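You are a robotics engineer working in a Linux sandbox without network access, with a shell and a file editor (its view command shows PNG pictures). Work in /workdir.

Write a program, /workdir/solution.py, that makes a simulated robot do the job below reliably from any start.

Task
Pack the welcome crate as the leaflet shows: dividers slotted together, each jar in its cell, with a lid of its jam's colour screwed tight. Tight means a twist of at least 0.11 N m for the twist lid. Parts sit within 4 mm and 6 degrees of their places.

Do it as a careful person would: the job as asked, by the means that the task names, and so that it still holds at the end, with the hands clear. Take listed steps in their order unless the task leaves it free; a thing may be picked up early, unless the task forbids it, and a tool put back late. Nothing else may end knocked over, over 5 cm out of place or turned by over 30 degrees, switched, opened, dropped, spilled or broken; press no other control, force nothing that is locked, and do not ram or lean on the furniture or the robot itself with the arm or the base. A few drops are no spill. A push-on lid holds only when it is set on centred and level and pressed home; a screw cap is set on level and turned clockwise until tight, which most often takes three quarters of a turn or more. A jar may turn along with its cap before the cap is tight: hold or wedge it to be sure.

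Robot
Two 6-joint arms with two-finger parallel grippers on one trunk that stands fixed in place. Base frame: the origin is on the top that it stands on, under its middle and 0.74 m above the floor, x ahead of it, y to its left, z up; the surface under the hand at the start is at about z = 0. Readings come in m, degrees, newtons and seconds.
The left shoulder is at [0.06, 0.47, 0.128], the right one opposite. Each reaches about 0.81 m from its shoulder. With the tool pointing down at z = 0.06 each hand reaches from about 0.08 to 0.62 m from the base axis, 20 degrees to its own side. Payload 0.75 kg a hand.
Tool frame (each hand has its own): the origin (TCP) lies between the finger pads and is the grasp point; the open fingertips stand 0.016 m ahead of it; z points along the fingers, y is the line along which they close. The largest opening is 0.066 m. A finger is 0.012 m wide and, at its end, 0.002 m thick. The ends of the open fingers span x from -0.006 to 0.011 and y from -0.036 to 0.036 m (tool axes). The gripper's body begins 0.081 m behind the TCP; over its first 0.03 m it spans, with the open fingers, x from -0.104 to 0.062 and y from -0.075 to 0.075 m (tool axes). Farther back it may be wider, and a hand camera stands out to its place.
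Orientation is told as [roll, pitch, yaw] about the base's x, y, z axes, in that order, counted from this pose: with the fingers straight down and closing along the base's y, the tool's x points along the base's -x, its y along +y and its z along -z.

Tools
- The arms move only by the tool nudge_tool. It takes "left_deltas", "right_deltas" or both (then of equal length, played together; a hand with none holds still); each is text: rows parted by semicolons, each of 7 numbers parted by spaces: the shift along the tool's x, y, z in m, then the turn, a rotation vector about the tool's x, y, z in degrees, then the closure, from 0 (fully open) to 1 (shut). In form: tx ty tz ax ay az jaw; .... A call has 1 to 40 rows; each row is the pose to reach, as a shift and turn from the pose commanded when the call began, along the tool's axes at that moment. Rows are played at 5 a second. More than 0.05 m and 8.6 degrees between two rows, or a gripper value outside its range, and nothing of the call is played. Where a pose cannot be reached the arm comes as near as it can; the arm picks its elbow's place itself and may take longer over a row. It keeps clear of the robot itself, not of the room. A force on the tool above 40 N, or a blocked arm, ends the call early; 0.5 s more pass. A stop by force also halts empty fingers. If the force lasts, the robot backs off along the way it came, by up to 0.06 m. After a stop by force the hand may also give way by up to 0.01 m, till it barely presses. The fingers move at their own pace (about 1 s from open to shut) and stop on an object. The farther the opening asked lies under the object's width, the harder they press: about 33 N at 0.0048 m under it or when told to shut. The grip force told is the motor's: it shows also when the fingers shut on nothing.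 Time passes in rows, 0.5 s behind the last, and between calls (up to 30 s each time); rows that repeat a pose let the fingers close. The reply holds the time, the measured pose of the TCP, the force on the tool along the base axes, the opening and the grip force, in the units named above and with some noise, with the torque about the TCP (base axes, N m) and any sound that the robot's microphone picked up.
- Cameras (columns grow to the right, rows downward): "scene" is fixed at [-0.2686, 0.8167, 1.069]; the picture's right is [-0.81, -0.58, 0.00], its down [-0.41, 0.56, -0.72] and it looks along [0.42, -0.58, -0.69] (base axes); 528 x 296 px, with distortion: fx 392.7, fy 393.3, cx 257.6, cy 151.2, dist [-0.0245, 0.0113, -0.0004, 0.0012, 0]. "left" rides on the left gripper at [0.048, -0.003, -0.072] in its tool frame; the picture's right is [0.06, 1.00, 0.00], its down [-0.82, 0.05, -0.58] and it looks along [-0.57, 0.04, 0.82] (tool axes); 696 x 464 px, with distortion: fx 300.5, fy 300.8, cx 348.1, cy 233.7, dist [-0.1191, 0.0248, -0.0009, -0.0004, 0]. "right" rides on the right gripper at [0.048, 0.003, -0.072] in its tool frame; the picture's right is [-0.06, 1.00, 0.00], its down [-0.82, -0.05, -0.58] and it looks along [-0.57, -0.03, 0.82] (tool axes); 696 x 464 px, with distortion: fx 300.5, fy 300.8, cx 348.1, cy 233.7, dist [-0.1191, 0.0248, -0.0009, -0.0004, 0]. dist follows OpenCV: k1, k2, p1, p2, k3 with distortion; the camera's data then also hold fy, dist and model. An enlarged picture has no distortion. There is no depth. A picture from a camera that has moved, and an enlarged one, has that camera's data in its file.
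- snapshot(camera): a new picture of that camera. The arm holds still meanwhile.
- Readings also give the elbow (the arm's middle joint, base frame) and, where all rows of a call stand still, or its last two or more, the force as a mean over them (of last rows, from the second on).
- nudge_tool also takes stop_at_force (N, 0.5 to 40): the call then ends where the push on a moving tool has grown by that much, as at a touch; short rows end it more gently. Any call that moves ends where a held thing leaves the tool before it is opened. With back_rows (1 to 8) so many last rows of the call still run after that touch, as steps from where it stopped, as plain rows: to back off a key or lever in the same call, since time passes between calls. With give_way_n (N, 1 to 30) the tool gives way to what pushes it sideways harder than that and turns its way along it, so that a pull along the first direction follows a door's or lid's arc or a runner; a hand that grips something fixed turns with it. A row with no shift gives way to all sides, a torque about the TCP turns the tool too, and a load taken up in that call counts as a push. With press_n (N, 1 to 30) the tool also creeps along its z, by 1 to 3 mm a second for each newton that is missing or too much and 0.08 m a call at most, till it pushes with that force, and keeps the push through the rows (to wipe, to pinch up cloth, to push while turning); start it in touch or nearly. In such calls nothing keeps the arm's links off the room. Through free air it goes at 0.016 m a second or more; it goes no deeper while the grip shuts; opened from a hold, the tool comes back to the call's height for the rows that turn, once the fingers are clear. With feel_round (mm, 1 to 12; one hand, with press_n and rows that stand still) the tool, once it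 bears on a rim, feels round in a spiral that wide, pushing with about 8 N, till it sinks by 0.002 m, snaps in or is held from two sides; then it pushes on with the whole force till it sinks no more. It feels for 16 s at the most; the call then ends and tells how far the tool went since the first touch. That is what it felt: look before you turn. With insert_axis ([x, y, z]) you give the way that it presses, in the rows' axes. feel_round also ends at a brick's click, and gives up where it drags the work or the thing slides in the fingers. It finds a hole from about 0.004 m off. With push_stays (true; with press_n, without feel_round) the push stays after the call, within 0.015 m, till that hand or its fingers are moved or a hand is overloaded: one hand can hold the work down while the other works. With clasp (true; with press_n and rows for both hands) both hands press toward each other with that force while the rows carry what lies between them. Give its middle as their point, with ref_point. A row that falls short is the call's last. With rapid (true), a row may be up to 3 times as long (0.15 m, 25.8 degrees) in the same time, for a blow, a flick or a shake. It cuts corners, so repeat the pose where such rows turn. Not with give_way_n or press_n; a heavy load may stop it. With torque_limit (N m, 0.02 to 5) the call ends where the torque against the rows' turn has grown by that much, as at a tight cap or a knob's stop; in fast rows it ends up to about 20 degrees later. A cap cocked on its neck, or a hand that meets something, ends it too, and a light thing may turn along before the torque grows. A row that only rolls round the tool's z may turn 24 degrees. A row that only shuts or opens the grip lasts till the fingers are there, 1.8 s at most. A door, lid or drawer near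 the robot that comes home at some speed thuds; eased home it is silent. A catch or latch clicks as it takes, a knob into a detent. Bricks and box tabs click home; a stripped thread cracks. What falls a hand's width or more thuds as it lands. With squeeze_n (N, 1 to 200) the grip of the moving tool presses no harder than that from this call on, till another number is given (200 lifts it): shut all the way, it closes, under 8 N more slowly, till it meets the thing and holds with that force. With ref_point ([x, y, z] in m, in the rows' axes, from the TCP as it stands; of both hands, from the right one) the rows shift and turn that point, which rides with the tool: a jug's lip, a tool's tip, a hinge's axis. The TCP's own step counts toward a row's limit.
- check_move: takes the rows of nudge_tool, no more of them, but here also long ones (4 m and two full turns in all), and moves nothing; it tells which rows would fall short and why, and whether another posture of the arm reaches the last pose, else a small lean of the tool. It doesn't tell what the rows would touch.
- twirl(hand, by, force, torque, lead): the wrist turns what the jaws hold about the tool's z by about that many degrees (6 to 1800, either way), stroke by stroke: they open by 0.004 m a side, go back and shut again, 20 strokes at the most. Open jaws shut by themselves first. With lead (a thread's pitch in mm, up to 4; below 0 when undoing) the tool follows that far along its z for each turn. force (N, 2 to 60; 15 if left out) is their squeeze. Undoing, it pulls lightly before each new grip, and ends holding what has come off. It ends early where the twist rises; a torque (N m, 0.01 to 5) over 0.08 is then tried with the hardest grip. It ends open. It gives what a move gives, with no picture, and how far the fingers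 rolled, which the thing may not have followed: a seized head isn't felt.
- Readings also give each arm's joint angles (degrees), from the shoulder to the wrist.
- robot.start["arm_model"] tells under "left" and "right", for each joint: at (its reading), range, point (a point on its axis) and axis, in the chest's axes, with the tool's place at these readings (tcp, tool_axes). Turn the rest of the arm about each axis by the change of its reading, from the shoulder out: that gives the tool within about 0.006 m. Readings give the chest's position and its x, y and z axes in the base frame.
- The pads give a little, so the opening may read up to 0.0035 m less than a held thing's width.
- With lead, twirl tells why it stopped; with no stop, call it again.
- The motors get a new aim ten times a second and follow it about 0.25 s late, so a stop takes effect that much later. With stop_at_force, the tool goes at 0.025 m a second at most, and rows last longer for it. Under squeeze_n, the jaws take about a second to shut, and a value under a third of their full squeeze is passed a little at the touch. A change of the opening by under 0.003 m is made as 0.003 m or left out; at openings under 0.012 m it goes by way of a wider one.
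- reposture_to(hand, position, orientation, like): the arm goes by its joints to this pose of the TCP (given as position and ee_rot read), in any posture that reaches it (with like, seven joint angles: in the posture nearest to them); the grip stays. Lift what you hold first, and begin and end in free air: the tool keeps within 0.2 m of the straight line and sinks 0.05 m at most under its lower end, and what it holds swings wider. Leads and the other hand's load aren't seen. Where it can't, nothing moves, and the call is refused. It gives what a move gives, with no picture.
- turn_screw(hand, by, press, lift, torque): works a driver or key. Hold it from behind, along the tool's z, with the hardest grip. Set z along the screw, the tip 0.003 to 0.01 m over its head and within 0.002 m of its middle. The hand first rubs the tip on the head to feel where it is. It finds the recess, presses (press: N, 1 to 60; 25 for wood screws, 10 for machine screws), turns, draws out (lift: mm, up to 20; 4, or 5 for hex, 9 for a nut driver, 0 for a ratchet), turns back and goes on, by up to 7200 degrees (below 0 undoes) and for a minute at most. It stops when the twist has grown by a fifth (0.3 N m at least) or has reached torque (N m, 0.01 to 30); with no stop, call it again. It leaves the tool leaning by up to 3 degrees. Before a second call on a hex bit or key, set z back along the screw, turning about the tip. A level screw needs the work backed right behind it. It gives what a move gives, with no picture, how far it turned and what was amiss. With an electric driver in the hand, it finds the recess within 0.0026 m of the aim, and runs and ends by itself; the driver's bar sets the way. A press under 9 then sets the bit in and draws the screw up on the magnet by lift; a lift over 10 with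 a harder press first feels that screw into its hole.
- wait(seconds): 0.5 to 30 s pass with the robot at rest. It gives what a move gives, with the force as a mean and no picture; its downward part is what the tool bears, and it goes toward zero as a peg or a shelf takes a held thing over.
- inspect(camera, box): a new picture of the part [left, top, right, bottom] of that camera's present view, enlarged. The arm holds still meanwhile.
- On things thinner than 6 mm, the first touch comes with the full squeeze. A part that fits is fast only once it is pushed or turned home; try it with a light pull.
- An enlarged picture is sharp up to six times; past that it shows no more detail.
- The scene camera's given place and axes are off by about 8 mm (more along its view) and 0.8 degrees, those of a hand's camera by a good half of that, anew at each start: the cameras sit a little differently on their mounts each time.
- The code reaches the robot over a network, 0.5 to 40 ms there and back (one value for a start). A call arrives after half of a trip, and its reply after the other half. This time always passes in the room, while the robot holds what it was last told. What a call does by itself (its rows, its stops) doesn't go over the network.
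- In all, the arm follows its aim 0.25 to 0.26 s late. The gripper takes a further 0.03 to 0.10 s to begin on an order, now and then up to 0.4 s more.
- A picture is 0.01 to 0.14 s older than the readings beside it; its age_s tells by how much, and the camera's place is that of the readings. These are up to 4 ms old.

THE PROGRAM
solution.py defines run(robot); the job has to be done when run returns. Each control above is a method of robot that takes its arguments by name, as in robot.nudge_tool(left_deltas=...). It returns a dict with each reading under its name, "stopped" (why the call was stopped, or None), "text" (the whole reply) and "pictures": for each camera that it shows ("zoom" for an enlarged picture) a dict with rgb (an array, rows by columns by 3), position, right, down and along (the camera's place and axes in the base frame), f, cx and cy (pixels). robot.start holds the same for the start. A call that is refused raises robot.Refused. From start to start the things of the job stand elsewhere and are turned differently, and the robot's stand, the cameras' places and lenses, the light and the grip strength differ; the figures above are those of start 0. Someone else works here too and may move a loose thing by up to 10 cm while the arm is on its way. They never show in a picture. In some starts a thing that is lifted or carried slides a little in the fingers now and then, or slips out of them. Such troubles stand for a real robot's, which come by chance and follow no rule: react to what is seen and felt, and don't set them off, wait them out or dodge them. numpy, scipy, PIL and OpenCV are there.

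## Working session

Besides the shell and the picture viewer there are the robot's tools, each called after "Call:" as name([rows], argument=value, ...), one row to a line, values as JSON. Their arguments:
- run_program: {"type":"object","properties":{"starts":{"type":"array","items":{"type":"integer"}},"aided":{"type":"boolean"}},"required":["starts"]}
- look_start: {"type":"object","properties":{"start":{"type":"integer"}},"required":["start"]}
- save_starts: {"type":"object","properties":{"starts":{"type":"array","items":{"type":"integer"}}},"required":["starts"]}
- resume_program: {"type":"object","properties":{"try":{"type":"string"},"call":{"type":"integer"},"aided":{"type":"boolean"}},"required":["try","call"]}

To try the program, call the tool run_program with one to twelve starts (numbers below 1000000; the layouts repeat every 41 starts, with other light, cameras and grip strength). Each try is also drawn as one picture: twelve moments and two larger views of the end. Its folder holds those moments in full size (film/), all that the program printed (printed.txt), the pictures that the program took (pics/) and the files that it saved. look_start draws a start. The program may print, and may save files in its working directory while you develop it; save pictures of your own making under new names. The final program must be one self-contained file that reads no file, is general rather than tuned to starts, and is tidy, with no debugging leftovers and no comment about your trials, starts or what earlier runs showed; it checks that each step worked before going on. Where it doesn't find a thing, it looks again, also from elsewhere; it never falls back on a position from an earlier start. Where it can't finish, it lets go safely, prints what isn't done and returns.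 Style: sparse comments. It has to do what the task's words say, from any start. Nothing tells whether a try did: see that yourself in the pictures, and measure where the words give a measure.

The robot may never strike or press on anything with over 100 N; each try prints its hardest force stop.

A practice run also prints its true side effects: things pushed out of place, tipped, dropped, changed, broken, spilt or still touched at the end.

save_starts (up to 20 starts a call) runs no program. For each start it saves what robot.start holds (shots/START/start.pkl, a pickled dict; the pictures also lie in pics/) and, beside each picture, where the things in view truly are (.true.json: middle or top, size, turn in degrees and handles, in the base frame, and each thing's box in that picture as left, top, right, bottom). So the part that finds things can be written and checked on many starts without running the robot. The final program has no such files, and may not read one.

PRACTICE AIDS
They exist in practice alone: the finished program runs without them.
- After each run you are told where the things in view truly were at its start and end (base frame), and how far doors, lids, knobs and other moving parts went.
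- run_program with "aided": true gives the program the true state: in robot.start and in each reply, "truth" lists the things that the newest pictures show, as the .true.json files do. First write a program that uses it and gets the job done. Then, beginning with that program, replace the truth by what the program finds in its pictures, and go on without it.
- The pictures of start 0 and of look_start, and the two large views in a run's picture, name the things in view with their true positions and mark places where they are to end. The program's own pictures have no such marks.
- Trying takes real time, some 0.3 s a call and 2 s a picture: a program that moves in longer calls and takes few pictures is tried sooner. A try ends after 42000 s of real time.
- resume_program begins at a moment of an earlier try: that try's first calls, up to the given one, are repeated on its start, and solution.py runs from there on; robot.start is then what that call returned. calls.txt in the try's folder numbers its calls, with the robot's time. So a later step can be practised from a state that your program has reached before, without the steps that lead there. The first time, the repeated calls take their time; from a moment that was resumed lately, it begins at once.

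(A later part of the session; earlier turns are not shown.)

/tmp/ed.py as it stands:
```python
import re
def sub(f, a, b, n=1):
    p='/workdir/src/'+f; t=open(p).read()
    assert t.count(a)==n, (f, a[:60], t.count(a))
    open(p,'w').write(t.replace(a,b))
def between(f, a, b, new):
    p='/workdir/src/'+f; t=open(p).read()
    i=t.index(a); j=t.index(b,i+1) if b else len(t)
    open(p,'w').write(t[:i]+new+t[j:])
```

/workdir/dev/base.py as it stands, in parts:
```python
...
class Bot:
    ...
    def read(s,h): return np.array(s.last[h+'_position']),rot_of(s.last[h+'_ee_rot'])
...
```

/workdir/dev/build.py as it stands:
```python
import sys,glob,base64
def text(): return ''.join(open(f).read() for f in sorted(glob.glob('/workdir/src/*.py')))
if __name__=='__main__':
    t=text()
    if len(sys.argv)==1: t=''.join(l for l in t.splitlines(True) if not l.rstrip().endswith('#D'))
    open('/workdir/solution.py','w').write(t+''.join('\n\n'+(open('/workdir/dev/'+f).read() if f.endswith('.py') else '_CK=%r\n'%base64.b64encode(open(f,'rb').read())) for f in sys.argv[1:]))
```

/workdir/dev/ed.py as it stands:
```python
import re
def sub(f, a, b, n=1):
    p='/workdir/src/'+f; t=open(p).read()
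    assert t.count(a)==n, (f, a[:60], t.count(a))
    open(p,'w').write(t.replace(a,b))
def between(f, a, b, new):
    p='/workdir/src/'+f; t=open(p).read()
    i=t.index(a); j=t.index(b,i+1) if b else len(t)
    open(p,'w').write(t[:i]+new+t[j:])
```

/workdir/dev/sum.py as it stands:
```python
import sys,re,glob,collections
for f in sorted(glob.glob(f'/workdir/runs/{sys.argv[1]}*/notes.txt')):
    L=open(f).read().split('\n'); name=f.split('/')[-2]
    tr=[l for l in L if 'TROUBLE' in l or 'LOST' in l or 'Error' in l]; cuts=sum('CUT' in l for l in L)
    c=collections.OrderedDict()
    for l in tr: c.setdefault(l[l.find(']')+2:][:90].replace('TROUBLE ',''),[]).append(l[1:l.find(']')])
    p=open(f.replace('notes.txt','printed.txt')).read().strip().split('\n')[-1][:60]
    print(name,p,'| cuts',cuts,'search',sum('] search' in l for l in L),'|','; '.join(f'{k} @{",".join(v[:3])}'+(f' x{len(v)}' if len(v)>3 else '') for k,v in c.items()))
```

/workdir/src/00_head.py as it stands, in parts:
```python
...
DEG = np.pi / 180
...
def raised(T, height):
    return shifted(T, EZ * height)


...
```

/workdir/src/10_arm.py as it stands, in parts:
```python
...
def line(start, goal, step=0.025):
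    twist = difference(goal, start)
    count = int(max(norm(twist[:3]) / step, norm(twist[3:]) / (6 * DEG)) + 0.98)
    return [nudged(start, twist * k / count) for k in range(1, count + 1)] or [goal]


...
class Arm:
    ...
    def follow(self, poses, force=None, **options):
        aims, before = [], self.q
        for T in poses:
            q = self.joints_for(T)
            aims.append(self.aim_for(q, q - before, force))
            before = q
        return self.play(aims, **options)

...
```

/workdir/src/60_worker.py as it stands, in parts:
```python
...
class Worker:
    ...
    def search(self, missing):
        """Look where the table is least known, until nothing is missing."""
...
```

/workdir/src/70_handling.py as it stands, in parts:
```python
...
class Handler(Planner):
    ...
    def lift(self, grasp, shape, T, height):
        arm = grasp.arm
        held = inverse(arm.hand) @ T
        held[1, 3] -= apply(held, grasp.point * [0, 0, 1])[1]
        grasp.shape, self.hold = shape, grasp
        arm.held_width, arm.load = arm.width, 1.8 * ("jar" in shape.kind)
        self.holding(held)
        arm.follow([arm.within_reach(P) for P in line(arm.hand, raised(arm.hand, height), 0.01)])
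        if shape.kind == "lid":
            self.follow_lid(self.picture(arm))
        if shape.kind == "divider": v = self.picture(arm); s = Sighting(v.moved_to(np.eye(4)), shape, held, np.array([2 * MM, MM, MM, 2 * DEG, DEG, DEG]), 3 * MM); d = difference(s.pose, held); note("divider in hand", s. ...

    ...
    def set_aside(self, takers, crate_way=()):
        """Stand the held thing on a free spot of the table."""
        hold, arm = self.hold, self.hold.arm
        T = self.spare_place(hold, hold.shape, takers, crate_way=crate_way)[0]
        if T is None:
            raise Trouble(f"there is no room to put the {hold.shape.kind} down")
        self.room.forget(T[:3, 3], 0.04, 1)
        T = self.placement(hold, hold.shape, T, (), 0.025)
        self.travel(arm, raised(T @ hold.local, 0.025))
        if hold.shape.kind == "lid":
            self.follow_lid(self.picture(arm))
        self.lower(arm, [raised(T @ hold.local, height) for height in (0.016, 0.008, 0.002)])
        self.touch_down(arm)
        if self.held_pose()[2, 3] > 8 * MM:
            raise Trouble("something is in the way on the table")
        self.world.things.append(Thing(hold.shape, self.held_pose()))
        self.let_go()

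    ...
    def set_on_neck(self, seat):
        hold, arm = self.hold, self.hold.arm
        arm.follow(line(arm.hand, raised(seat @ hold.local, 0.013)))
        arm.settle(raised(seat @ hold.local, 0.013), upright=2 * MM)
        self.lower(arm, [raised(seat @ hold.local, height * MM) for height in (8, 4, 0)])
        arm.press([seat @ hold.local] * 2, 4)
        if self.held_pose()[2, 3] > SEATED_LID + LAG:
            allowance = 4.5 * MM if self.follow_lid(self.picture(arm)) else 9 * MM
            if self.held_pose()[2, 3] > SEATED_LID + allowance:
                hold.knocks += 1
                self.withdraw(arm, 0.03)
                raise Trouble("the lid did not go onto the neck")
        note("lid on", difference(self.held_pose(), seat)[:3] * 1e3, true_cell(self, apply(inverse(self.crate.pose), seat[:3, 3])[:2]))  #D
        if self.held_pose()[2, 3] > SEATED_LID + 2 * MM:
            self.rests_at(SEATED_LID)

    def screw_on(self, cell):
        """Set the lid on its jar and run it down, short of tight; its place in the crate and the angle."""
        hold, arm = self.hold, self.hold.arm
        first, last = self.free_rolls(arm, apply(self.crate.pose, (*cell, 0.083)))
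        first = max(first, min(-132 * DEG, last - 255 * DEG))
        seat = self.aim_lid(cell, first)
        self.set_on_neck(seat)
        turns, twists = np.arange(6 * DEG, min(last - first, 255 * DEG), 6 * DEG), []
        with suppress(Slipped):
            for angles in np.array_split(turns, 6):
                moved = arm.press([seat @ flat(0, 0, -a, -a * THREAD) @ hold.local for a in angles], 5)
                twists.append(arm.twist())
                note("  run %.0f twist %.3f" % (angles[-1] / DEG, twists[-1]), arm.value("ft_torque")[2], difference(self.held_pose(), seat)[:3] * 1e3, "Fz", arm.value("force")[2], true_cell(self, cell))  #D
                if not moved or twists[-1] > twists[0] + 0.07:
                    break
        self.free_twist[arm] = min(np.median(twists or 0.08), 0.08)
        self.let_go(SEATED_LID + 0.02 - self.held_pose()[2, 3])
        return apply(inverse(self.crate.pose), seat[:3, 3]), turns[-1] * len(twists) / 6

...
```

```bash
cd /workdir && python - <<'E'
import sys; sys.path.insert(0,'dev')
from ed import *
f='70_handling.py'
sub(f,'''        self.set_on_neck(seat)
        turns, twists = np.arange(6 * DEG, min(last - first, 255 * DEG), 6 * DEG), []
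        with suppress(Slipped):
''','''        arm.follow(line(arm.hand, raised(seat @ hold.local, 0.013)))
        turns, twists = np.arange(6 * DEG, min(last - first, 255 * DEG), 6 * DEG), []
        with suppress(Slipped):
            self.set_on_neck(seat)
''')
sub(f,'''        hold, arm = self.hold, self.hold.arm
        arm.follow(line(arm.hand, raised(seat @ hold.local, 0.013)))
''','''        hold, arm = self.hold, self.hold.arm
''')
t=open('/workdir/src/'+f).read()
t=''.join(l for l in t.splitlines(True) if 'divider in hand' not in l)
open('/workdir/src/'+f,'w').write(t)
E
cat > dev/score.py <<'E'
import sys,glob,pickle,re,numpy as np
for d in sorted(glob.glob(f'/workdir/runs/{sys.argv[1]}*')):
    L=[l for l in open(d+'/notes.txt') if '] done TRUE' in l]
    if not L: print(d[-12:],'nothing'); continue
    P=re.findall(r'(\w+)\((-?\d+),(-?\d+),(-?\d+)( y(-?\d+))?( t\d+)?\)',L[-1]); e={'der':[],'jar':[],'lid':[]}; yaw=0; odd=''
    for k,x,y,z,_,a,t in P:
        x,y,z=map(int,(x,y,z)); g=[(0,0),(31,0),(-31,0)] if k=='der' else [(i,j) for i in (0,62,-62) for j in (31,-31)]
        e[k].append(min(np.hypot(x-i,y-j) for i,j in g)); yaw=max(yaw,abs(int(a or 0)))
        if abs(z-{'der':25,'jar':39,'lid':69}[k])>0 or t: odd+=f' {k} z{z}{t}'
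    turns=[]; on=[]
    for l in open(d+'/notes.txt'):
        m=re.search(r'rel (\d+)',l)
        if 'lid on' in l: r0=int(m.group(1)) if m else 0; turns.append(None); on.append(round(float(l.split('[')[2].split(']')[0].split()[2])))
        if '  tighten' in l and m: turns[-1]=(int(m.group(1))-r0)%360
    print(d[-12:],{k:(len(v),round(float(max(v or [0])),1)) for k,v in e.items()},'yaw',yaw,odd,turns,on,'rubs',open(d+'/notes.txt').read().count(' rub '))
E
python dev/score.py 032; python dev/build.py trace.py
```

```text
s/032_start0 {'der': (3, 1.4), 'jar': (6, 3.0), 'lid': (6, 3.0)} yaw 1  [270, 271, 270, 270, 270, 269] [-2, -1, -1, 0, 0, 0] rubs 1
/032_start25 {'der': (3, 1.4), 'jar': (6, 3.2), 'lid': (6, 3.2)} yaw 0  [270, 270, 270, 269, 271, 271] [-1, -1, -1, -1, 0, 0] rubs 0
/032_start27 {'der': (3, 1.0), 'jar': (6, 2.2), 'lid': (6, 2.2)} yaw 0  [265, 267, 269, 270, 270, 270] [-1, -2, -2, 0, 1, 0] rubs 0
/032_start28 {'der': (3, 1.4), 'jar': (6, 3.6), 'lid': (6, 3.6)} yaw 1  [269, 270, 270, 270, 270, 269] [0, 0, 0, 0, 0, 0] rubs 1
s/032_start3 {'der': (3, 1.0), 'jar': (6, 3.6), 'lid': (6, 3.6)} yaw 1  [271, 270, 269, 270, 269, 271] [1, 1, 0, 0, 0, 0] rubs 0
/032_start30 nothing
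/032_start31 {'der': (3, 1.4), 'jar': (6, 5.4), 'lid': (6, 5.4)} yaw 3  [269, 271, 270, 270, 270, 271] [0, 0, -1, 0, 0, 0] rubs 0
/032_start33 {'der': (3, 1.0), 'jar': (6, 2.2), 'lid': (6, 2.2)} yaw 0  [270, 270, 271, 270, 270, 271] [-1, -2, -1, 1, 0, 0] rubs 0
/032_start34 {'der': (3, 1.4), 'jar': (6, 2.0), 'lid': (6, 2.0)} yaw 1  [270, 270, 270, 271, 270, 271] [-1, 2, 0, -1, 0, 0] rubs 0
/032_start35 {'der': (3, 1.0), 'jar': (6, 3.6), 'lid': (6, 3.6)} yaw 0  der z25 t1 [271, 271, 269, 270, 271, 270] [0, 0, 0, 1, 1, 0] rubs 0
/032_start39 {'der': (3, 1.4), 'jar': (6, 4.1), 'lid': (6, 4.1)} yaw 0  [271, 270, 271, 269, 270, 271] [0, 0, -1, 0, 0, 0] rubs 0
s/032_start9 {'der': (3, 1.4), 'jar': (6, 4.5), 'lid': (6, 4.5)} yaw 5  [270, 171, 266, 264, 270, 270] [0, -8, -2, -1, 0, 0] rubs 0
```

Call:
run_program(starts=[71,65,79,42,43,46,47,48,49,51,52,53], aided=true)

```text
start 71: the program ran to its end; ended at 1093 s after 804 calls; force stops 0; side effects: none; picture: runs/034_start71/film.png
truly, at the start (base frame, m): welcome crate middle [0.343, -0.052, 0.023], turned -179.0 degrees; long divider middle [0.594, -0.225, 0.027], turned -63.0 degrees; short divider middle [0.558, -0.243, 0.027], turned -63.0 degrees; small damson jam jar middle [0.167, -0.14, 0.033], turned -133.0 degrees; small damson jam jar middle [0.259, 0.284, 0.033], turned -160.0 degrees; small gooseberry jam jar middle [0.173, -0.013, 0.033], turned -50.0 degrees; small gooseberry jam jar middle [0.377, 0.173, 0.033], turned 21.0 degrees; small marmalade jar middle [0.445, 0.263, 0.033], turned 97.0 degrees; small marmalade jar middle [0.166, 0.161, 0.033], turned -12.0 degrees; twist lid middle [0.333, -0.391, 0.006], turned -66.0 degrees; twist lid middle [0.272, -0.304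, 0.006], turned -133.0 degrees; twist lid middle [0.422, -0.45, 0.006], turned -59.0 degrees; twist lid middle [0.334, -0.21, 0.006], turned 27.0 degrees; twist lid middle [0.129, -0.267, 0.006], turned -71.0 degrees; twist lid middle [0.235, -0.472, 0.006], turned 100.0 degrees; welcome crate leaflet middle [0.636, 0.139, 0.133], turned -93.0 degrees
truly, at the end (base frame, m): welcome crate middle [0.342, -0.055, 0.023], turned -178.0 degrees; long divider middle [0.341, -0.055, 0.025], turned 2.0 degrees; short divider middle [0.372, -0.053, 0.025], turned 92.0 degrees; short divider middle [0.31, -0.056, 0.025], turned 91.0 degrees; small damson jam jar middle [0.405, -0.084, 0.039], turned -166.0 degrees; small damson jam jar middle [0.401, -0.019, 0.039], turned -143.0 degrees; small gooseberry jam jar middle [0.342, -0.087, 0.039], turned -86.0 degrees; small gooseberry jam jar middle [0.338, -0.025, 0.039], turned -125.0 degrees; small marmalade jar middle [0.281, -0.088, 0.039], turned -147.0 degrees; small marmalade jar middle [0.279, -0.028, 0.039], turned -3.0 degrees; twist lid middle [0.405, -0.084, 0.069], turned -176.0 degrees; twist lid middle [0.401, -0.019, 0.069], turned -26.0 degrees; twist lid middle [0.342, -0.087, 0.069], turned -152.0 degrees; twist lid middle [0.338, -0.025, 0.069], turned -112.0 degrees; twist lid middle [0.279, -0.028, 0.069], turned 133.0 degrees; twist lid middle [0.281, -0.088, 0.069], turned 16.0 degrees
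The crate is packed.

start 65: the program ran to its end; ended at 1075 s after 780 calls; force stops 0; side effects: none; picture: runs/034_start65/film.png
truly, at the start (base frame, m): welcome crate middle [0.167, 0.181, 0.023], turned -178.0 degrees; long divider middle [0.562, -0.119, 0.027], turned -82.0 degrees; short divider middle [0.522, -0.125, 0.027], turned -82.0 degrees; short divider middle [0.483, -0.13, 0.027], turned -82.0 degrees; small damson jam jar middle [0.319, 0.616, 0.033], turned -85.0 degrees; small damson jam jar middle [0.361, 0.519, 0.033], turned -152.0 degrees; small gooseberry jam jar middle [0.398, 0.385, 0.033], turned 85.0 degrees; small gooseberry jam jar middle [0.207, 0.574, 0.033], turned -133.0 degrees; small marmalade jar middle [0.459, 0.522, 0.033], turned 163.0 degrees; small marmalade jar middle [0.399, 0.264, 0.033], turned -25.0 degrees; twist lid middle [0.152, -0.267, 0.006], turned -160.0 degrees; twist lid middle [0.457, 0.033, 0.006], turned 135.0 degrees; twist lid middle [0.225, 0.055, 0.006], turned -176.0 degrees; twist lid middle [0.449, -0.236, 0.006], turned -107.0 degrees; twist lid middle [0.342, 0.164, 0.006], turned 126.0 degrees; twist lid middle [0.246, -0.168, 0.006], turned 17.0 degrees
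truly, at the end (base frame, m): welcome crate middle [0.256, -0.014, 0.023], turned -163.0 degrees; long divider middle [0.256, -0.014, 0.025], turned 17.0 degrees; short divider middle [0.286, -0.005, 0.025], turned -73.0 degrees; short divider middle [0.226, -0.023, 0.025], turned -73.0 degrees; small damson jam jar middle [0.304, 0.035, 0.039], turned 174.0 degrees; small damson jam jar middle [0.324, -0.024, 0.039], turned 114.0 degrees; small gooseberry jam jar middle [0.265, -0.042, 0.039], turned 14.0 degrees; small gooseberry jam jar middle [0.246, 0.017, 0.039], turned 110.0 degrees; small marmalade jar middle [0.206, -0.061, 0.039], turned 55.0 degrees; small marmalade jar middle [0.186, -0.002, 0.039], turned -74.0 degrees; twist lid middle [0.324, -0.024, 0.069], turned 32.0 degrees; twist lid middle [0.304, 0.035, 0.069], turned 118.0 degrees; twist lid middle [0.246, 0.017, 0.069], turned 28.0 degrees; twist lid middle [0.265, -0.042, 0.069], turned 137.0 degrees; twist lid middle [0.186, -0.002, 0.069], turned -67.0 degrees; twist lid middle [0.206, -0.061, 0.069], turned -131.0 degrees
marmalade lid: the lid has been moved
The crate is packed.

start 79: the program ran to its end; ended at 1218 s after 863 calls; force stops 0; side effects: none; picture: runs/034_start79/film.png
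truly, at the start (base frame, m): welcome crate middle [0.235, 0.154, 0.023], turned 28.0 degrees; long divider middle [0.398, -0.025, 0.027], turned -89.0 degrees; short divider middle [0.358, -0.026, 0.027], turned -89.0 degrees; short divider middle [0.318, -0.026, 0.027], turned -89.0 degrees; small damson jam jar middle [0.512, 0.4, 0.033], turned 75.0 degrees; small damson jam jar middle [0.273, 0.456, 0.033], turned 48.0 degrees; small gooseberry jam jar middle [0.367, 0.401, 0.033], turned 45.0 degrees; small marmalade jar middle [0.458, 0.189, 0.033], turned 24.0 degrees; small marmalade jar middle [0.266, 0.338, 0.033], turned 151.0 degrees; twist lid middle [0.073, 0.092, 0.006], turned 11.0 degrees; twist lid middle [0.546, -0.087, 0.006], turned 56.0 degrees; twist lid middle [0.453, -0.172, 0.006], turned -169.0 degrees; twist lid middle [0.274, -0.224, 0.006], turned -93.0 degrees; twist lid middle [0.286, -0.369, 0.006], turned -50.0 degrees; twist lid middle [0.089, -0.226, 0.006], turned -8.0 degrees; divider stand middle [0.358, -0.026, 0.01], turned -89.0 degrees
truly, at the end (base frame, m): welcome crate middle [0.211, 0.052, 0.023], turned 88.0 degrees; long divider middle [0.211, 0.052, 0.025], turned -92.0 degrees; short divider middle [0.212, 0.084, 0.025], turned -3.0 degrees; short divider middle [0.209, 0.021, 0.025], turned 178.0 degrees; small damson jam jar middle [0.182, 0.117, 0.039], turned -3.0 degrees; small damson jam jar middle [0.242, 0.114, 0.039], turned -26.0 degrees; small gooseberry jam jar middle [0.24, 0.05, 0.039], turned -33.0 degrees; small gooseberry jam jar middle [0.179, 0.053, 0.039], turned 152.0 degrees; small marmalade jar middle [0.239, -0.013, 0.039], turned -35.0 degrees; small marmalade jar middle [0.178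, -0.009, 0.039], turned 74.0 degrees; twist lid middle [0.182, 0.117, 0.069], turned -137.0 degrees; twist lid middle [0.242, 0.114, 0.069], turned -83.0 degrees; twist lid middle [0.24, 0.05, 0.069], turned 51.0 degrees; twist lid middle [0.179, 0.053, 0.069], turned 51.0 degrees; twist lid middle [0.239, -0.013, 0.069], turned -160.0 degrees; twist lid middle [0.178, -0.009, 0.069], turned 171.0 degrees
The crate is packed.

start 42: the program ran to its end; ended at 1189 s after 849 calls; force stops 0; side effects: none; picture: runs/034_start42/film.png
truly, at the start (base frame, m): welcome crate middle [0.34, -0.01, 0.023], turned 104.0 degrees; long divider middle [0.478, -0.26, 0.027], turned -92.0 degrees; short divider middle [0.438, -0.259, 0.027], turned -92.0 degrees; short divider middle [0.398, -0.257, 0.027], turned -92.0 degrees; small damson jam jar middle [0.322, 0.244, 0.033], turned 90.0 degrees; small damson jam jar middle [0.175, 0.215, 0.033], turned 68.0 degrees; small gooseberry jam jar middle [0.345, 0.367, 0.033], turned -126.0 degrees; small gooseberry jam jar middle [0.196, 0.376, 0.033], turned 137.0 degrees; small marmalade jar middle [0.461, 0.263, 0.033], turned -121.0 degrees; small marmalade jar middle [0.529, 0.378, 0.033], turned 107.0 degrees; twist lid middle [0.198, -0.062, 0.006], turned 134.0 degrees; twist lid middle [0.045, -0.339, 0.006], turned -80.0 degrees; twist lid middle [0.351, -0.381, 0.006], turned -103.0 degrees; twist lid middle [0.129, 0.027, 0.006], turned -65.0 degrees; twist lid middle [0.248, -0.227, 0.006], turned -108.0 degrees; twist lid middle [0.044, -0.222, 0.006], turned -80.0 degrees
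truly, at the end (base frame, m): welcome crate middle [0.336, -0.012, 0.023], turned 104.0 degrees; long divider middle [0.336, -0.012, 0.025], turned -76.0 degrees; short divider middle [0.329, 0.018, 0.025], turned 13.0 degrees; short divider middle [0.343, -0.043, 0.025], turned -166.0 degrees; small damson jam jar middle [0.351, 0.057, 0.039], turned 46.0 degrees; small damson jam jar middle [0.289, 0.041, 0.039], turned 46.0 degrees; small gooseberry jam jar middle [0.305, -0.02, 0.039], turned 174.0 degrees; small gooseberry jam jar middle [0.366, -0.004, 0.039], turned 77.0 degrees; small marmalade jar middle [0.382, -0.065, 0.039], turned -180.0 degrees; small marmalade jar middle [0.321, -0.081, 0.039], turned 56.0 degrees; twist lid middle [0.351, 0.057, 0.069], turned -9.0 degrees; twist lid middle [0.289, 0.041, 0.069], turned -50.0 degrees; twist lid middle [0.366, -0.004, 0.069], turned 125.0 degrees; twist lid middle [0.382, -0.065, 0.069], turned 108.0 degrees; twist lid middle [0.321, -0.081, 0.069], turned 103.0 degrees; divider stand middle [0.436, -0.259, 0.01], turned -92.0 degrees
marmalade jar: the jar has been moved
The crate is packed.

start 43: the program ran to its end; ended at 1126 s after 817 calls; force stops 2, the hardest at 40 N; side effects: none; picture: runs/034_start43/film.png
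truly, at the start (base frame, m): welcome crate middle [0.387, -0.037, 0.023], turned -72.0 degrees; long divider middle [0.518, -0.492, 0.027], turned -97.0 degrees; short divider middle [0.479, -0.487, 0.027], turned -97.0 degrees; short divider middle [0.439, -0.482, 0.027], turned -97.0 degrees; small damson jam jar middle [0.243, 0.012, 0.033], turned -8.0 degrees; small damson jam jar middle [0.08, -0.078, 0.033], turned 113.0 degrees; small gooseberry jam jar middle [0.305, 0.221, 0.033], turned -172.0 degrees; small gooseberry jam jar middle [0.091, 0.197, 0.033], turned -155.0 degrees; small marmalade jar middle [0.464, 0.309, 0.033], turned -139.0 degrees; small marmalade jar middle [0.204, 0.099, 0.033], turned -13.0 degrees; twist lid middle [0.221, -0.481, 0.006], turned -132.0 degrees; twist lid middle [0.163, -0.296, 0.006], turned 49.0 degrees; twist lid middle [0.246, -0.247, 0.006], turned 170.0 degrees; twist lid middle [0.233, -0.375, 0.006], turned -87.0 degrees; twist lid middle [0.302, -0.323, 0.006], turned -96.0 degrees; twist lid middle [0.471, -0.203, 0.006], turned 51.0 degrees
truly, at the end (base frame, m): welcome crate middle [0.383, -0.039, 0.023], turned -72.0 degrees; long divider middle [0.383, -0.04, 0.025], turned -72.0 degrees; short divider middle [0.392, -0.07, 0.025], turned -162.0 degrees; short divider middle [0.374, -0.01, 0.025], turned 18.0 degrees; small damson jam jar middle [0.371, -0.109, 0.039], turned -26.0 degrees; small damson jam jar middle [0.43, -0.091, 0.039], turned 65.0 degrees; small gooseberry jam jar middle [0.353, -0.049, 0.039], turned -42.0 degrees; small gooseberry jam jar middle [0.41, -0.029, 0.039], turned 66.0 degrees; small marmalade jar middle [0.335, 0.011, 0.039], turned -176.0 degrees; small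 marmalade jar middle [0.391, 0.03, 0.039], turned -9.0 degrees; twist lid middle [0.371, -0.109, 0.069], turned 139.0 degrees; twist lid middle [0.43, -0.091, 0.069], turned -112.0 degrees; twist lid middle [0.41, -0.029, 0.069], turned 31.0 degrees; twist lid middle [0.353, -0.049, 0.069], turned 164.0 degrees; twist lid middle [0.391, 0.03, 0.069], turned 163.0 degrees; twist lid middle [0.335, 0.011, 0.069], turned -66.0 degrees
gooseberry lid: the lid has been moved
The crate is packed.

start 46: the program ran to its end; ended at 2670 s after 1146 calls; force stops 0; side effects: none; picture: runs/034_start46/film.png
truly, at the start (base frame, m): welcome crate middle [0.383, 0.032, 0.023], turned 169.0 degrees; long divider middle [0.49, -0.339, 0.027], turned -97.0 degrees; short divider middle [0.45, -0.334, 0.027], turned -97.0 degrees; short divider middle [0.411, -0.329, 0.027], turned -97.0 degrees; small damson jam jar middle [0.442, 0.168, 0.033], turned 149.0 degrees; small damson jam jar middle [0.287, 0.418, 0.033], turned 43.0 degrees; small gooseberry jam jar middle [0.214, 0.075, 0.033], turned 65.0 degrees; small gooseberry jam jar middle [0.229, 0.175, 0.033], turned 40.0 degrees; small marmalade jar middle [0.323, 0.291, 0.033], turned 60.0 degrees; small marmalade jar middle [0.058, 0.244, 0.033], turned -30.0 degrees; twist lid middle [0.237, -0.437, 0.006], turned -140.0 degrees; twist lid middle [0.263, -0.107, 0.006], turned -47.0 degrees; twist lid middle [0.112, -0.064, 0.006], turned -36.0 degrees; twist lid middle [0.461, -0.19, 0.006], turned -81.0 degrees; twist lid middle [0.28, -0.206, 0.006], turned 74.0 degrees; twist lid middle [0.317, -0.316, 0.006], turned -23.0 degrees
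truly, at the end (base frame, m): welcome crate middle [0.383, 0.032, 0.023], turned 169.0 degrees; long divider middle [0.49, -0.339, 0.027], turned -97.0 degrees; short divider middle [0.45, -0.334, 0.027], turned -97.0 degrees; short divider middle [0.411, -0.329, 0.027], turned -97.0 degrees; small damson jam jar middle [0.442, 0.168, 0.033], turned 149.0 degrees; small damson jam jar middle [0.287, 0.418, 0.033], turned 43.0 degrees; small gooseberry jam jar middle [0.214, 0.075, 0.033], turned 65.0 degrees; small gooseberry jam jar middle [0.229, 0.175, 0.033], turned 40.0 degrees; small marmalade jar middle [0.323, 0.291, 0.033], turned 60.0 degrees; small marmalade jar middle [0.058, 0.244, 0.033], turned -30.0 degrees; twist lid middle [0.237, -0.437, 0.006], turned -140.0 degrees; twist lid middle [0.263, -0.107, 0.006], turned -47.0 degrees; twist lid middle [0.112, -0.064, 0.006], turned -36.0 degrees; twist lid middle [0.461, -0.19, 0.006], turned -81.0 degrees; twist lid middle [0.28, -0.206, 0.006], turned 74.0 degrees; twist lid middle [0.317, -0.316, 0.006], turned -23.0 degrees
long divider: not found: marmalade lid
long divider: not found: marmalade lid
long divider: not found: marmalade lid
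long divider: not found: marmalade lid
long divider: not found: marmalade lid
long divider: not found: marmalade lid
long divider: not found: marmalade lid
long divider: not found: marmalade lid
long divider: not found: marmalade lid
long divider: not found: marmalade lid
Not done: long divider, short divider, short divider, damson jar, damson jar, gooseberry jar, gooseberry jar, marmalade jar, marmalade jar, damson lid, damson lid, gooseberry lid, gooseberry lid, marmalade lid, marmalade lid

start 47: the program ran to its end; ended at 1071 s after 805 calls; force stops 1, the hardest at 40 N; side effects: none; picture: runs/034_start47/film.png
truly, at the start (base frame, m): welcome crate middle [0.266, 0.076, 0.023], turned 81.0 degrees; long divider middle [0.509, -0.316, 0.027], turned -83.0 degrees; short divider middle [0.469, -0.321, 0.027], turned -83.0 degrees; short divider middle [0.43, -0.325, 0.027], turned -83.0 degrees; small damson jam jar middle [0.31, -0.117, 0.033], turned 141.0 degrees; small damson jam jar middle [0.333, 0.249, 0.033], turned 121.0 degrees; small gooseberry jam jar middle [0.053, 0.094, 0.033], turned -113.0 degrees; small gooseberry jam jar middle [0.501, 0.374, 0.033], turned 47.0 degrees; small marmalade jar middle [0.445, 0.14, 0.033], turned -157.0 degrees; small marmalade jar middle [0.047, 0.299, 0.033], turned 73.0 degrees; twist lid middle [0.354, -0.271, 0.006], turned -80.0 degrees; twist lid middle [-0.018, -0.207, 0.006], turned 169.0 degrees; twist lid middle [0.431, -0.105, 0.006], turned 104.0 degrees; twist lid middle [0.222, -0.171, 0.006], turned -65.0 degrees; twist lid middle [0.316, -0.363, 0.006], turned -114.0 degrees; twist lid middle [0.202, -0.097, 0.006], turned -95.0 degrees
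truly, at the end (base frame, m): welcome crate middle [0.244, 0.024, 0.023], turned -9.0 degrees; long divider middle [0.244, 0.024, 0.025], turned 171.0 degrees; short divider middle [0.214, 0.028, 0.025], turned -98.0 degrees; short divider middle [0.274, 0.019, 0.025], turned -99.0 degrees; small damson jam jar middle [0.18, 0.001, 0.039], turned 140.0 degrees; small damson jam jar middle [0.186, 0.062, 0.039], turned 37.0 degrees; small gooseberry jam jar middle [0.239, -0.006, 0.039], turned 89.0 degrees; small gooseberry jam jar middle [0.247, 0.055, 0.039], turned -35.0 degrees; small marmalade jar middle [0.308, 0.045, 0.039], turned 167.0 degrees; small marmalade jar middle [0.299, -0.014, 0.039], turned 82.0 degrees; twist lid middle [0.186, 0.062, 0.069], turned 146.0 degrees; twist lid middle [0.18, 0.001, 0.069], turned -21.0 degrees; twist lid middle [0.239, -0.006, 0.069], turned -23.0 degrees; twist lid middle [0.247, 0.055, 0.069], turned 139.0 degrees; twist lid middle [0.299, -0.014, 0.069], turned 144.0 degrees; twist lid middle [0.308, 0.045, 0.069], turned -4.0 degrees
damson jar: the jar has been moved
The crate is packed.

start 48: the program ran to its end; ended at 1014 s after 743 calls; force stops 0; side effects: none; picture: runs/034_start48/film.png
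truly, at the start (base frame, m): welcome crate middle [0.315, -0.093, 0.023], turned -106.0 degrees; long divider middle [0.49, -0.327, 0.027], turned -94.0 degrees; short divider middle [0.45, -0.324, 0.027], turned -94.0 degrees; short divider middle [0.41, -0.321, 0.027], turned -94.0 degrees; small damson jam jar middle [0.375, 0.281, 0.033], turned -67.0 degrees; small damson jam jar middle [0.255, 0.205, 0.033], turned 54.0 degrees; small gooseberry jam jar middle [0.407, 0.401, 0.033], turned -55.0 degrees; small gooseberry jam jar middle [0.537, 0.248, 0.033], turned 55.0 degrees; small marmalade jar middle [0.25, 0.433, 0.033], turned 140.0 degrees; small marmalade jar middle [0.048, 0.294, 0.033], turned -56.0 degrees; twist lid middle [0.26, -0.281, 0.006], turned -110.0 degrees; twist lid middle [0.112, -0.262, 0.006], turned 26.0 degrees; twist lid middle [0.471, -0.064, 0.006], turned 63.0 degrees; twist lid middle [0.127, -0.104, 0.006], turned -46.0 degrees; twist lid middle [0.323, -0.366, 0.006], turned 50.0 degrees; twist lid middle [0.439, -0.45, 0.006], turned 1.0 degrees
truly, at the end (base frame, m): welcome crate middle [0.268, -0.037, 0.023], turned -150.0 degrees; long divider middle [0.268, -0.038, 0.025], turned -151.0 degrees; short divider middle [0.295, -0.022, 0.025], turned -60.0 degrees; short divider middle [0.24, -0.053, 0.025], turned -62.0 degrees; small damson jam jar middle [0.336, -0.034, 0.039], turned 85.0 degrees; small damson jam jar middle [0.304, 0.02, 0.039], turned 18.0 degrees; small gooseberry jam jar middle [0.282, -0.066, 0.039], turned 89.0 degrees; small gooseberry jam jar middle [0.251, -0.011, 0.039], turned -41.0 degrees; small marmalade jar middle [0.23, -0.095, 0.039], turned -76.0 degrees; small marmalade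 jar middle [0.197, -0.04, 0.039], turned -61.0 degrees; twist lid middle [0.336, -0.034, 0.069], turned 90.0 degrees; twist lid middle [0.304, 0.02, 0.069], turned -159.0 degrees; twist lid middle [0.282, -0.065, 0.069], turned -80.0 degrees; twist lid middle [0.251, -0.011, 0.069], turned 178.0 degrees; twist lid middle [0.197, -0.04, 0.069], turned -66.0 degrees; twist lid middle [0.23, -0.095, 0.069], turned -76.0 degrees
The crate is packed.

start 49: the program ran to its end; ended at 1040 s after 742 calls; force stops 0; side effects: none; picture: runs/034_start49/film.png
truly, at the start (base frame, m): welcome crate middle [0.285, -0.031, 0.023], turned -86.0 degrees; long divider middle [0.404, -0.311, 0.027], turned -119.0 degrees; short divider middle [0.369, -0.292, 0.027], turned -119.0 degrees; short divider middle [0.334, -0.272, 0.027], turned -119.0 degrees; small damson jam jar middle [0.379, 0.166, 0.033], turned 147.0 degrees; small damson jam jar middle [0.322, 0.403, 0.033], turned 62.0 degrees; small gooseberry jam jar middle [0.203, 0.379, 0.033], turned 43.0 degrees; small gooseberry jam jar middle [0.057, 0.273, 0.033], turned -125.0 degrees; small marmalade jar middle [0.424, 0.055, 0.033], turned 7.0 degrees; small marmalade jar middle [0.371, 0.297, 0.033], turned 158.0 degrees; twist lid middle [0.213, -0.236, 0.006], turned 50.0 degrees; twist lid middle [0.117, -0.151, 0.006], turned 109.0 degrees; twist lid middle [0.432, -0.07, 0.006], turned -99.0 degrees; twist lid middle [0.1, -0.07, 0.006], turned -168.0 degrees; twist lid middle [0.094, 0.133, 0.006], turned 106.0 degrees; twist lid middle [0.666, -0.248, 0.006], turned -141.0 degrees
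truly, at the end (base frame, m): welcome crate middle [0.282, -0.032, 0.023], turned -87.0 degrees; long divider middle [0.281, -0.032, 0.025], turned -87.0 degrees; short divider middle [0.283, -0.062, 0.025], turned -176.0 degrees; short divider middle [0.28, -0.001, 0.025], turned -177.0 degrees; small damson jam jar middle [0.317, -0.094, 0.039], turned 111.0 degrees; small damson jam jar middle [0.252, -0.096, 0.039], turned 158.0 degrees; small gooseberry jam jar middle [0.249, -0.032, 0.039], turned -19.0 degrees; small gooseberry jam jar middle [0.312, -0.031, 0.039], turned -101.0 degrees; small marmalade jar middle [0.307, 0.033, 0.039], turned -20.0 degrees; small marmalade jar middle [0.246, 0.03, 0.039], turned 102.0 degrees; twist lid middle [0.317, -0.094, 0.069], turned -91.0 degrees; twist lid middle [0.252, -0.096, 0.069], turned -55.0 degrees; twist lid middle [0.312, -0.031, 0.069], turned 127.0 degrees; twist lid middle [0.249, -0.032, 0.069], turned 40.0 degrees; twist lid middle [0.246, 0.03, 0.069], turned -37.0 degrees; twist lid middle [0.307, 0.033, 0.069], turned 37.0 degrees
The crate is packed.

start 51: the program ran to its end; ended at 1256 s after 911 calls; force stops 0; side effects: none; picture: runs/034_start51/film.png
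truly, at the start (base frame, m): welcome crate middle [0.136, 0.2, 0.023], turned 125.0 degrees; long divider middle [0.442, -0.149, 0.027], turned -97.0 degrees; short divider middle [0.402, -0.145, 0.027], turned -97.0 degrees; short divider middle [0.362, -0.14, 0.027], turned -97.0 degrees; small damson jam jar middle [0.256, 0.532, 0.033], turned 101.0 degrees; small damson jam jar middle [0.164, 0.582, 0.033], turned -77.0 degrees; small gooseberry jam jar middle [0.451, 0.434, 0.033], turned -34.0 degrees; small gooseberry jam jar middle [0.403, 0.292, 0.033], turned 92.0 degrees; small marmalade jar middle [0.32, 0.338, 0.033], turned -123.0 degrees; small marmalade jar middle [0.503, 0.268, 0.033], turned -179.0 degrees; twist lid middle [0.242, -0.026, 0.006], turned 63.0 degrees; twist lid middle [0.125, 0.03, 0.006], turned 14.0 degrees; twist lid middle [0.157, -0.068, 0.006], turned -174.0 degrees; twist lid middle [0.38, 0.077, 0.006], turned -42.0 degrees; twist lid middle [0.369, 0.208, 0.006], turned -48.0 degrees; twist lid middle [0.484, 0.057, 0.006], turned -118.0 degrees
truly, at the end (base frame, m): welcome crate middle [0.195, 0.114, 0.023], turned 122.0 degrees; long divider middle [0.195, 0.114, 0.025], turned 123.0 degrees; short divider middle [0.178, 0.14, 0.025], turned -148.0 degrees; short divider middle [0.212, 0.088, 0.025], turned 35.0 degrees; small damson jam jar middle [0.187, 0.184, 0.039], turned 10.0 degrees; small damson jam jar middle [0.137, 0.15, 0.039], turned 144.0 degrees; small gooseberry jam jar middle [0.22, 0.13, 0.039], turned -96.0 degrees; small gooseberry jam jar middle [0.17, 0.096, 0.039], turned 91.0 degrees; small marmalade jar middle [0.253, 0.08, 0.039], turned -137.0 degrees; small marmalade jar middle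 [0.202, 0.045, 0.039], turned 132.0 degrees; twist lid middle [0.187, 0.184, 0.069], turned 83.0 degrees; twist lid middle [0.137, 0.15, 0.069], turned 132.0 degrees; twist lid middle [0.22, 0.13, 0.069], turned 65.0 degrees; twist lid middle [0.17, 0.096, 0.069], turned 162.0 degrees; twist lid middle [0.202, 0.045, 0.069], turned 143.0 degrees; twist lid middle [0.253, 0.08, 0.069], turned 94.0 degrees
long divider: the divider did not go home
damson jar: the damson jar does not show where it was
gooseberry jar: it slipped out of the fingers
marmalade jar: it slipped out of the fingers
The crate is packed.

start 52: the program ran to its end; ended at 1293 s after 895 calls; force stops 1, the hardest at 40 N; side effects: none; picture: runs/034_start52/film.png
truly, at the start (base frame, m): welcome crate middle [0.218, -0.164, 0.023], turned 41.0 degrees; long divider middle [0.465, -0.384, 0.027], turned -65.0 degrees; short divider middle [0.429, -0.401, 0.027], turned -65.0 degrees; short divider middle [0.393, -0.418, 0.027], turned -65.0 degrees; small damson jam jar middle [0.445, 0.114, 0.033], turned -66.0 degrees; small damson jam jar middle [0.192, 0.333, 0.033], turned 118.0 degrees; small gooseberry jam jar middle [0.367, 0.249, 0.033], turned 23.0 degrees; small gooseberry jam jar middle [0.207, 0.208, 0.033], turned -173.0 degrees; small marmalade jar middle [0.468, -0.078, 0.033], turned -141.0 degrees; small marmalade jar middle [0.356, 0.113, 0.033], turned 11.0 degrees; twist lid middle [0.209, -0.624, 0.006], turned 138.0 degrees; twist lid middle [0.283, -0.534, 0.006], turned 33.0 degrees; twist lid middle [0.577, -0.472, 0.006], turned -129.0 degrees; twist lid middle [0.034, -0.337, 0.006], turned -36.0 degrees; twist lid middle [0.314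, -0.406, 0.006], turned 11.0 degrees; twist lid middle [0.39, -0.17, 0.006], turned -116.0 degrees
truly, at the end (base frame, m): welcome crate middle [0.249, -0.058, 0.023], turned 42.0 degrees; long divider middle [0.249, -0.058, 0.025], turned 42.0 degrees; short divider middle [0.272, -0.037, 0.025], turned 133.0 degrees; short divider middle [0.226, -0.078, 0.025], turned 131.0 degrees; small damson jam jar middle [0.315, -0.038, 0.039], turned 114.0 degrees; small damson jam jar middle [0.273, 0.004, 0.039], turned 65.0 degrees; small gooseberry jam jar middle [0.267, -0.082, 0.039], turned -173.0 degrees; small gooseberry jam jar middle [0.229, -0.037, 0.039], turned 148.0 degrees; small marmalade jar middle [0.224, -0.122, 0.039], turned -140.0 degrees; small marmalade jar middle [0.182, -0.078, 0.039], turned -65.0 degrees; twist lid middle [0.273, 0.004, 0.069], turned 75.0 degrees; twist lid middle [0.315, -0.038, 0.069], turned -55.0 degrees; twist lid middle [0.267, -0.082, 0.069], turned 141.0 degrees; twist lid middle [0.229, -0.037, 0.069], turned 128.0 degrees; twist lid middle [0.224, -0.122, 0.069], turned -98.0 degrees; twist lid middle [0.182, -0.078, 0.069], turned 121.0 degrees
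gooseberry lid: the lid has been moved
The crate is packed.

start 53: the program ran to its end; ended at 1082 s after 804 calls; force stops 2, the hardest at 40 N; side effects: none; picture: runs/034_start53/film.png
truly, at the start (base frame, m): welcome crate middle [0.451, -0.166, 0.023], turned -91.0 degrees; long divider middle [0.594, -0.38, 0.027], turned -63.0 degrees; short divider middle [0.558, -0.399, 0.027], turned -63.0 degrees; short divider middle [0.523, -0.417, 0.027], turned -63.0 degrees; small damson jam jar middle [0.336, -0.016, 0.033], turned -65.0 degrees; small damson jam jar middle [0.253, -0.047, 0.033], turned 72.0 degrees; small gooseberry jam jar middle [0.181, 0.343, 0.033], turned 72.0 degrees; small gooseberry jam jar middle [0.132, 0.133, 0.033], turned 100.0 degrees; small marmalade jar middle [0.281, -0.137, 0.033], turned 70.0 degrees; small marmalade jar middle [0.195, 0.043, 0.033], turned 175.0 degrees; twist lid middle [0.096, -0.277, 0.006], turned 19.0 degrees; twist lid middle [0.216, -0.283, 0.006], turned 163.0 degrees; twist lid middle [0.162, -0.373, 0.006], turned 97.0 degrees; twist lid middle [0.309, -0.381, 0.006], turned 67.0 degrees; twist lid middle [0.305, -0.243, 0.006], turned -38.0 degrees; twist lid middle [0.166, -0.577, 0.006], turned 62.0 degrees
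truly, at the end (base frame, m): welcome crate middle [0.449, -0.169, 0.023], turned -91.0 degrees; long divider middle [0.448, -0.169, 0.025], turned 89.0 degrees; short divider middle [0.45, -0.139, 0.025], turned -2.0 degrees; short divider middle [0.447, -0.2, 0.025], turned -2.0 degrees; small damson jam jar middle [0.419, -0.107, 0.039], turned -94.0 degrees; small damson jam jar middle [0.482, -0.107, 0.039], turned 21.0 degrees; small gooseberry jam jar middle [0.419, -0.169, 0.039], turned 14.0 degrees; small gooseberry jam jar middle [0.477, -0.17, 0.039], turned 1.0 degrees; small marmalade jar middle [0.414, -0.231, 0.039], turned 11.0 degrees; small marmalade jar middle [0.477, -0.233, 0.039], turned 100.0 degrees; twist lid middle [0.482, -0.107, 0.069], turned 173.0 degrees; twist lid middle [0.419, -0.107, 0.069], turned 9.0 degrees; twist lid middle [0.419, -0.169, 0.069], turned -70.0 degrees; twist lid middle [0.477, -0.17, 0.069], turned -87.0 degrees; twist lid middle [0.414, -0.231, 0.069], turned 141.0 degrees; twist lid middle [0.477, -0.233, 0.069], turned -28.0 degrees
The crate is packed.
```

```bash
cd /workdir; for r in 034 026 022 021; do python dev/score.py $r | sed "s/{'der': //; s/'lid': ([0-9, .]*)}//" | cut -c1-150; done; python dev/sum.py 034 | cut -c1-60
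```

```text
/034_start42 (3, 1.4), 'jar': (6, 2.2),  yaw 1  [271, 269, 270, 270, 270, 270] [0, 1, 0, 0, 0, 0] rubs 0
/034_start43 (3, 1.4), 'jar': (6, 2.8),  yaw 0  [271, 270, 265, 270, 271, 269] [0, -1, 0, -1, 0, 0] rubs 0
/034_start46 nothing
/034_start47 (3, 1.4), 'jar': (6, 3.2),  yaw 1  [271, 270, 270, 270, 271, 270] [-1, -1, 1, 1, 0, 0] rubs 0
/034_start48 (3, 1.4), 'jar': (6, 2.2),  yaw 2  [270, 271, 270, 270, 270, 270] [1, 1, 0, 1, 0, 0] rubs 0
/034_start49 (3, 1.4), 'jar': (6, 3.6),  yaw 1  [269, 271, 270, 270, 271, 269] [0, 0, 0, -1, 0, 0] rubs 0
/034_start51 (3, 1.0), 'jar': (6, 2.2),  yaw 3  [269, 270, 270, 269, 270, 271] [0, 0, 0, -1, 0, 0] rubs 4
/034_start52 (3, 1.4), 'jar': (6, 3.2),  yaw 1  [271, 271, 271, 270, 270, 269] [0, 0, 0, -2, 1, 0] rubs 0
/034_start53 (3, 1.0), 'jar': (6, 3.2),  yaw 1  [270, 269, 270, 270, 270, 270] [0, -1, -1, 0, 0, 0] rubs 0
/034_start65 (3, 0.0), 'jar': (6, 2.8),  yaw 0  [269, 269, 269, 270, 269, 269] [1, 0, 0, 0, 0, 0] rubs 0
/034_start71 (3, 1.4), 'jar': (6, 3.6),  yaw 1  [266, 270, 270, 270, 270, 270] [0, 0, 0, 0, 0, 0] rubs 0
/034_start79 (3, 1.0), 'jar': (6, 2.2),  yaw 1  [269, 271, 351, 269, 270, 270] [0, 1, 0, 0, 0, 0] rubs 0
/026_start13 (3, 1.0), 'jar': (6, 3.6),  yaw 2  [270, 270, 270, 271, 270, 271] [0, 0, 1, 0, 0, 0] rubs 0
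/026_start15 (3, 1.4), 'jar': (6, 2.8),  yaw 1  [271, 270, 270, 271, 270, 271] [0, 0, 1, 1, 0, 0] rubs 0
/026_start17 (3, 1.0), 'jar': (6, 3.6),  yaw 1  [270, 270, 269, 270, 270, 270] [0, 0, -1, 0, 0, 0] rubs 0
/026_start18 (3, 1.0), 'jar': (6, 2.2),  yaw 1  [269, 270, 270, 270, 270, 270] [0, 0, 0, 0, 0, 0] rubs 0
/026_start19 (3, 1.0), 'jar': (6, 2.0),  yaw 1  [270, 269, 270, 269, 270, 270] [-1, 0, -1, 0, 0, 0] rubs 0
/026_start21 (3, 0.0), 'jar': (6, 2.8),  yaw 2  der z25 t2 [270, 271, 270, 271, 270, 270] [-1, -3, 0, -1, 0, 0] rubs 0
/026_start22 (3, 1.4), 'jar': (6, 2.2),  yaw 1  [271, 271, 270, 270, 270, 270] [-1, 0, 0, -1, 2, 1] rubs 0
/026_start23 (3, 1.4), 'jar': (6, 3.6),  yaw 1  [269, 271, 270, 270, 270, 270] [1, 0, 0, 0, 0, 0] rubs 0
/026_start25 (3, 1.0), 'jar': (6, 2.2),  yaw 1  [270, 269] [0, 0] rubs 0
/026_start26 (3, 0.0), 'jar': (6, 2.2),  yaw 2  [270, 270, 270, 270, 271, 270] [-1, 0, 0, 0, 0, 0] rubs 0
/026_start38 (3, 1.0), 'jar': (6, 2.2),  yaw 0  [271, 270, 270, 270, 270, 271] [0, 0, 0, 0, 0, 0] rubs 0
s/026_start4 (3, 1.4), 'jar': (6, 3.0),  yaw 1  [270, 270, 271, 271, 269, 271] [0, 0, 0, 0, 0, 0] rubs 0
s/022_start0 (3, 1.0), 'jar': (6, 4.1),  yaw 2  [269, 271, 271, 271, 270] [2, 0, 0, 0, 0] rubs 0
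s/022_start1 (3, 1.4), 'jar': (6, 2.0),  yaw 1  [270, 270, 270, 270, 270, 269] [3, 0, 0, 0, 1, 0] rubs 0
/022_start11 (3, 1.0), 'jar': (6, 2.2),  yaw 0  [271, 269, 269, 269, 270, 270] [0, 1, -1, 0, 0, 0] rubs 0
s/022_start2 (3, 1.0), 'jar': (6, 3.6),  yaw 1  [270, 271, 270, 270, 271, 270] [0, 0, 0, -1, 0, 0] rubs 0
/022_start29 (3, 1.4), 'jar': (6, 3.2),  yaw 1  [271, 270, 270, 271, 270, 271] [0, 0, 1, 0, 0, 0] rubs 0
s/022_start3 (3, 0.0), 'jar': (5, 2.2),  yaw 0  [] [] rubs 0
/022_start36 (3, 1.0), 'jar': (6, 4.1),  yaw 3  [271, 271, 270, 270, 270, 271] [0, 0, 0, 0, 0, 0] rubs 0
/022_start38 (3, 1.4), 'jar': (6, 4.5),  yaw 2  der z25 t2 [] [] rubs 0
s/022_start4 nothing
s/022_start6 (3, 0.0), 'jar': (6, 2.8),  yaw 0  [270, 270, 271, 270, 270, 270] [0, 0, 0, 0, 0, 0] rubs 0
s/022_start8 (3, 1.4), 'jar': (6, 3.6),  yaw 0  [270, 270, 270, 270, 269, 270] [0, 0, 0, 0, 1, 0] rubs 0
s/022_start9 (2, 1.0), 'jar': (0, 0.0),  yaw 1  [] [] rubs 0
/021_start10 nothing
/021_start12 nothing
/021_start16 nothing
/021_start20 nothing
/021_start24 nothing
/021_start29 nothing
/021_start32 nothing
/021_start36 nothing
/021_start37 nothing
/021_start38 nothing
s/021_start5 nothing
s/021_start9 nothing
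034_start42 The crate is packed. | cuts 0 search 7 | marmala
034_start43 The crate is packed. | cuts 2 search 0 | goosebe
034_start46 Not done: long divider, short divider, short div
034_start47 The crate is packed. | cuts 1 search 0 | damson 
034_start48 The crate is packed. | cuts 0 search 0 | 
034_start49 The crate is packed. | cuts 0 search 0 | 
034_start51 The crate is packed. | cuts 2 search 3 | long di
034_start52 The crate is packed. | cuts 1 search 15 | gooseb
034_start53 The crate is packed. | cuts 2 search 0 | 
034_start65 The crate is packed. | cuts 0 search 0 | marmala
034_start71 The crate is packed. | cuts 0 search 0 | 
034_start79 The crate is packed. | cuts 0 search 4 | 
```

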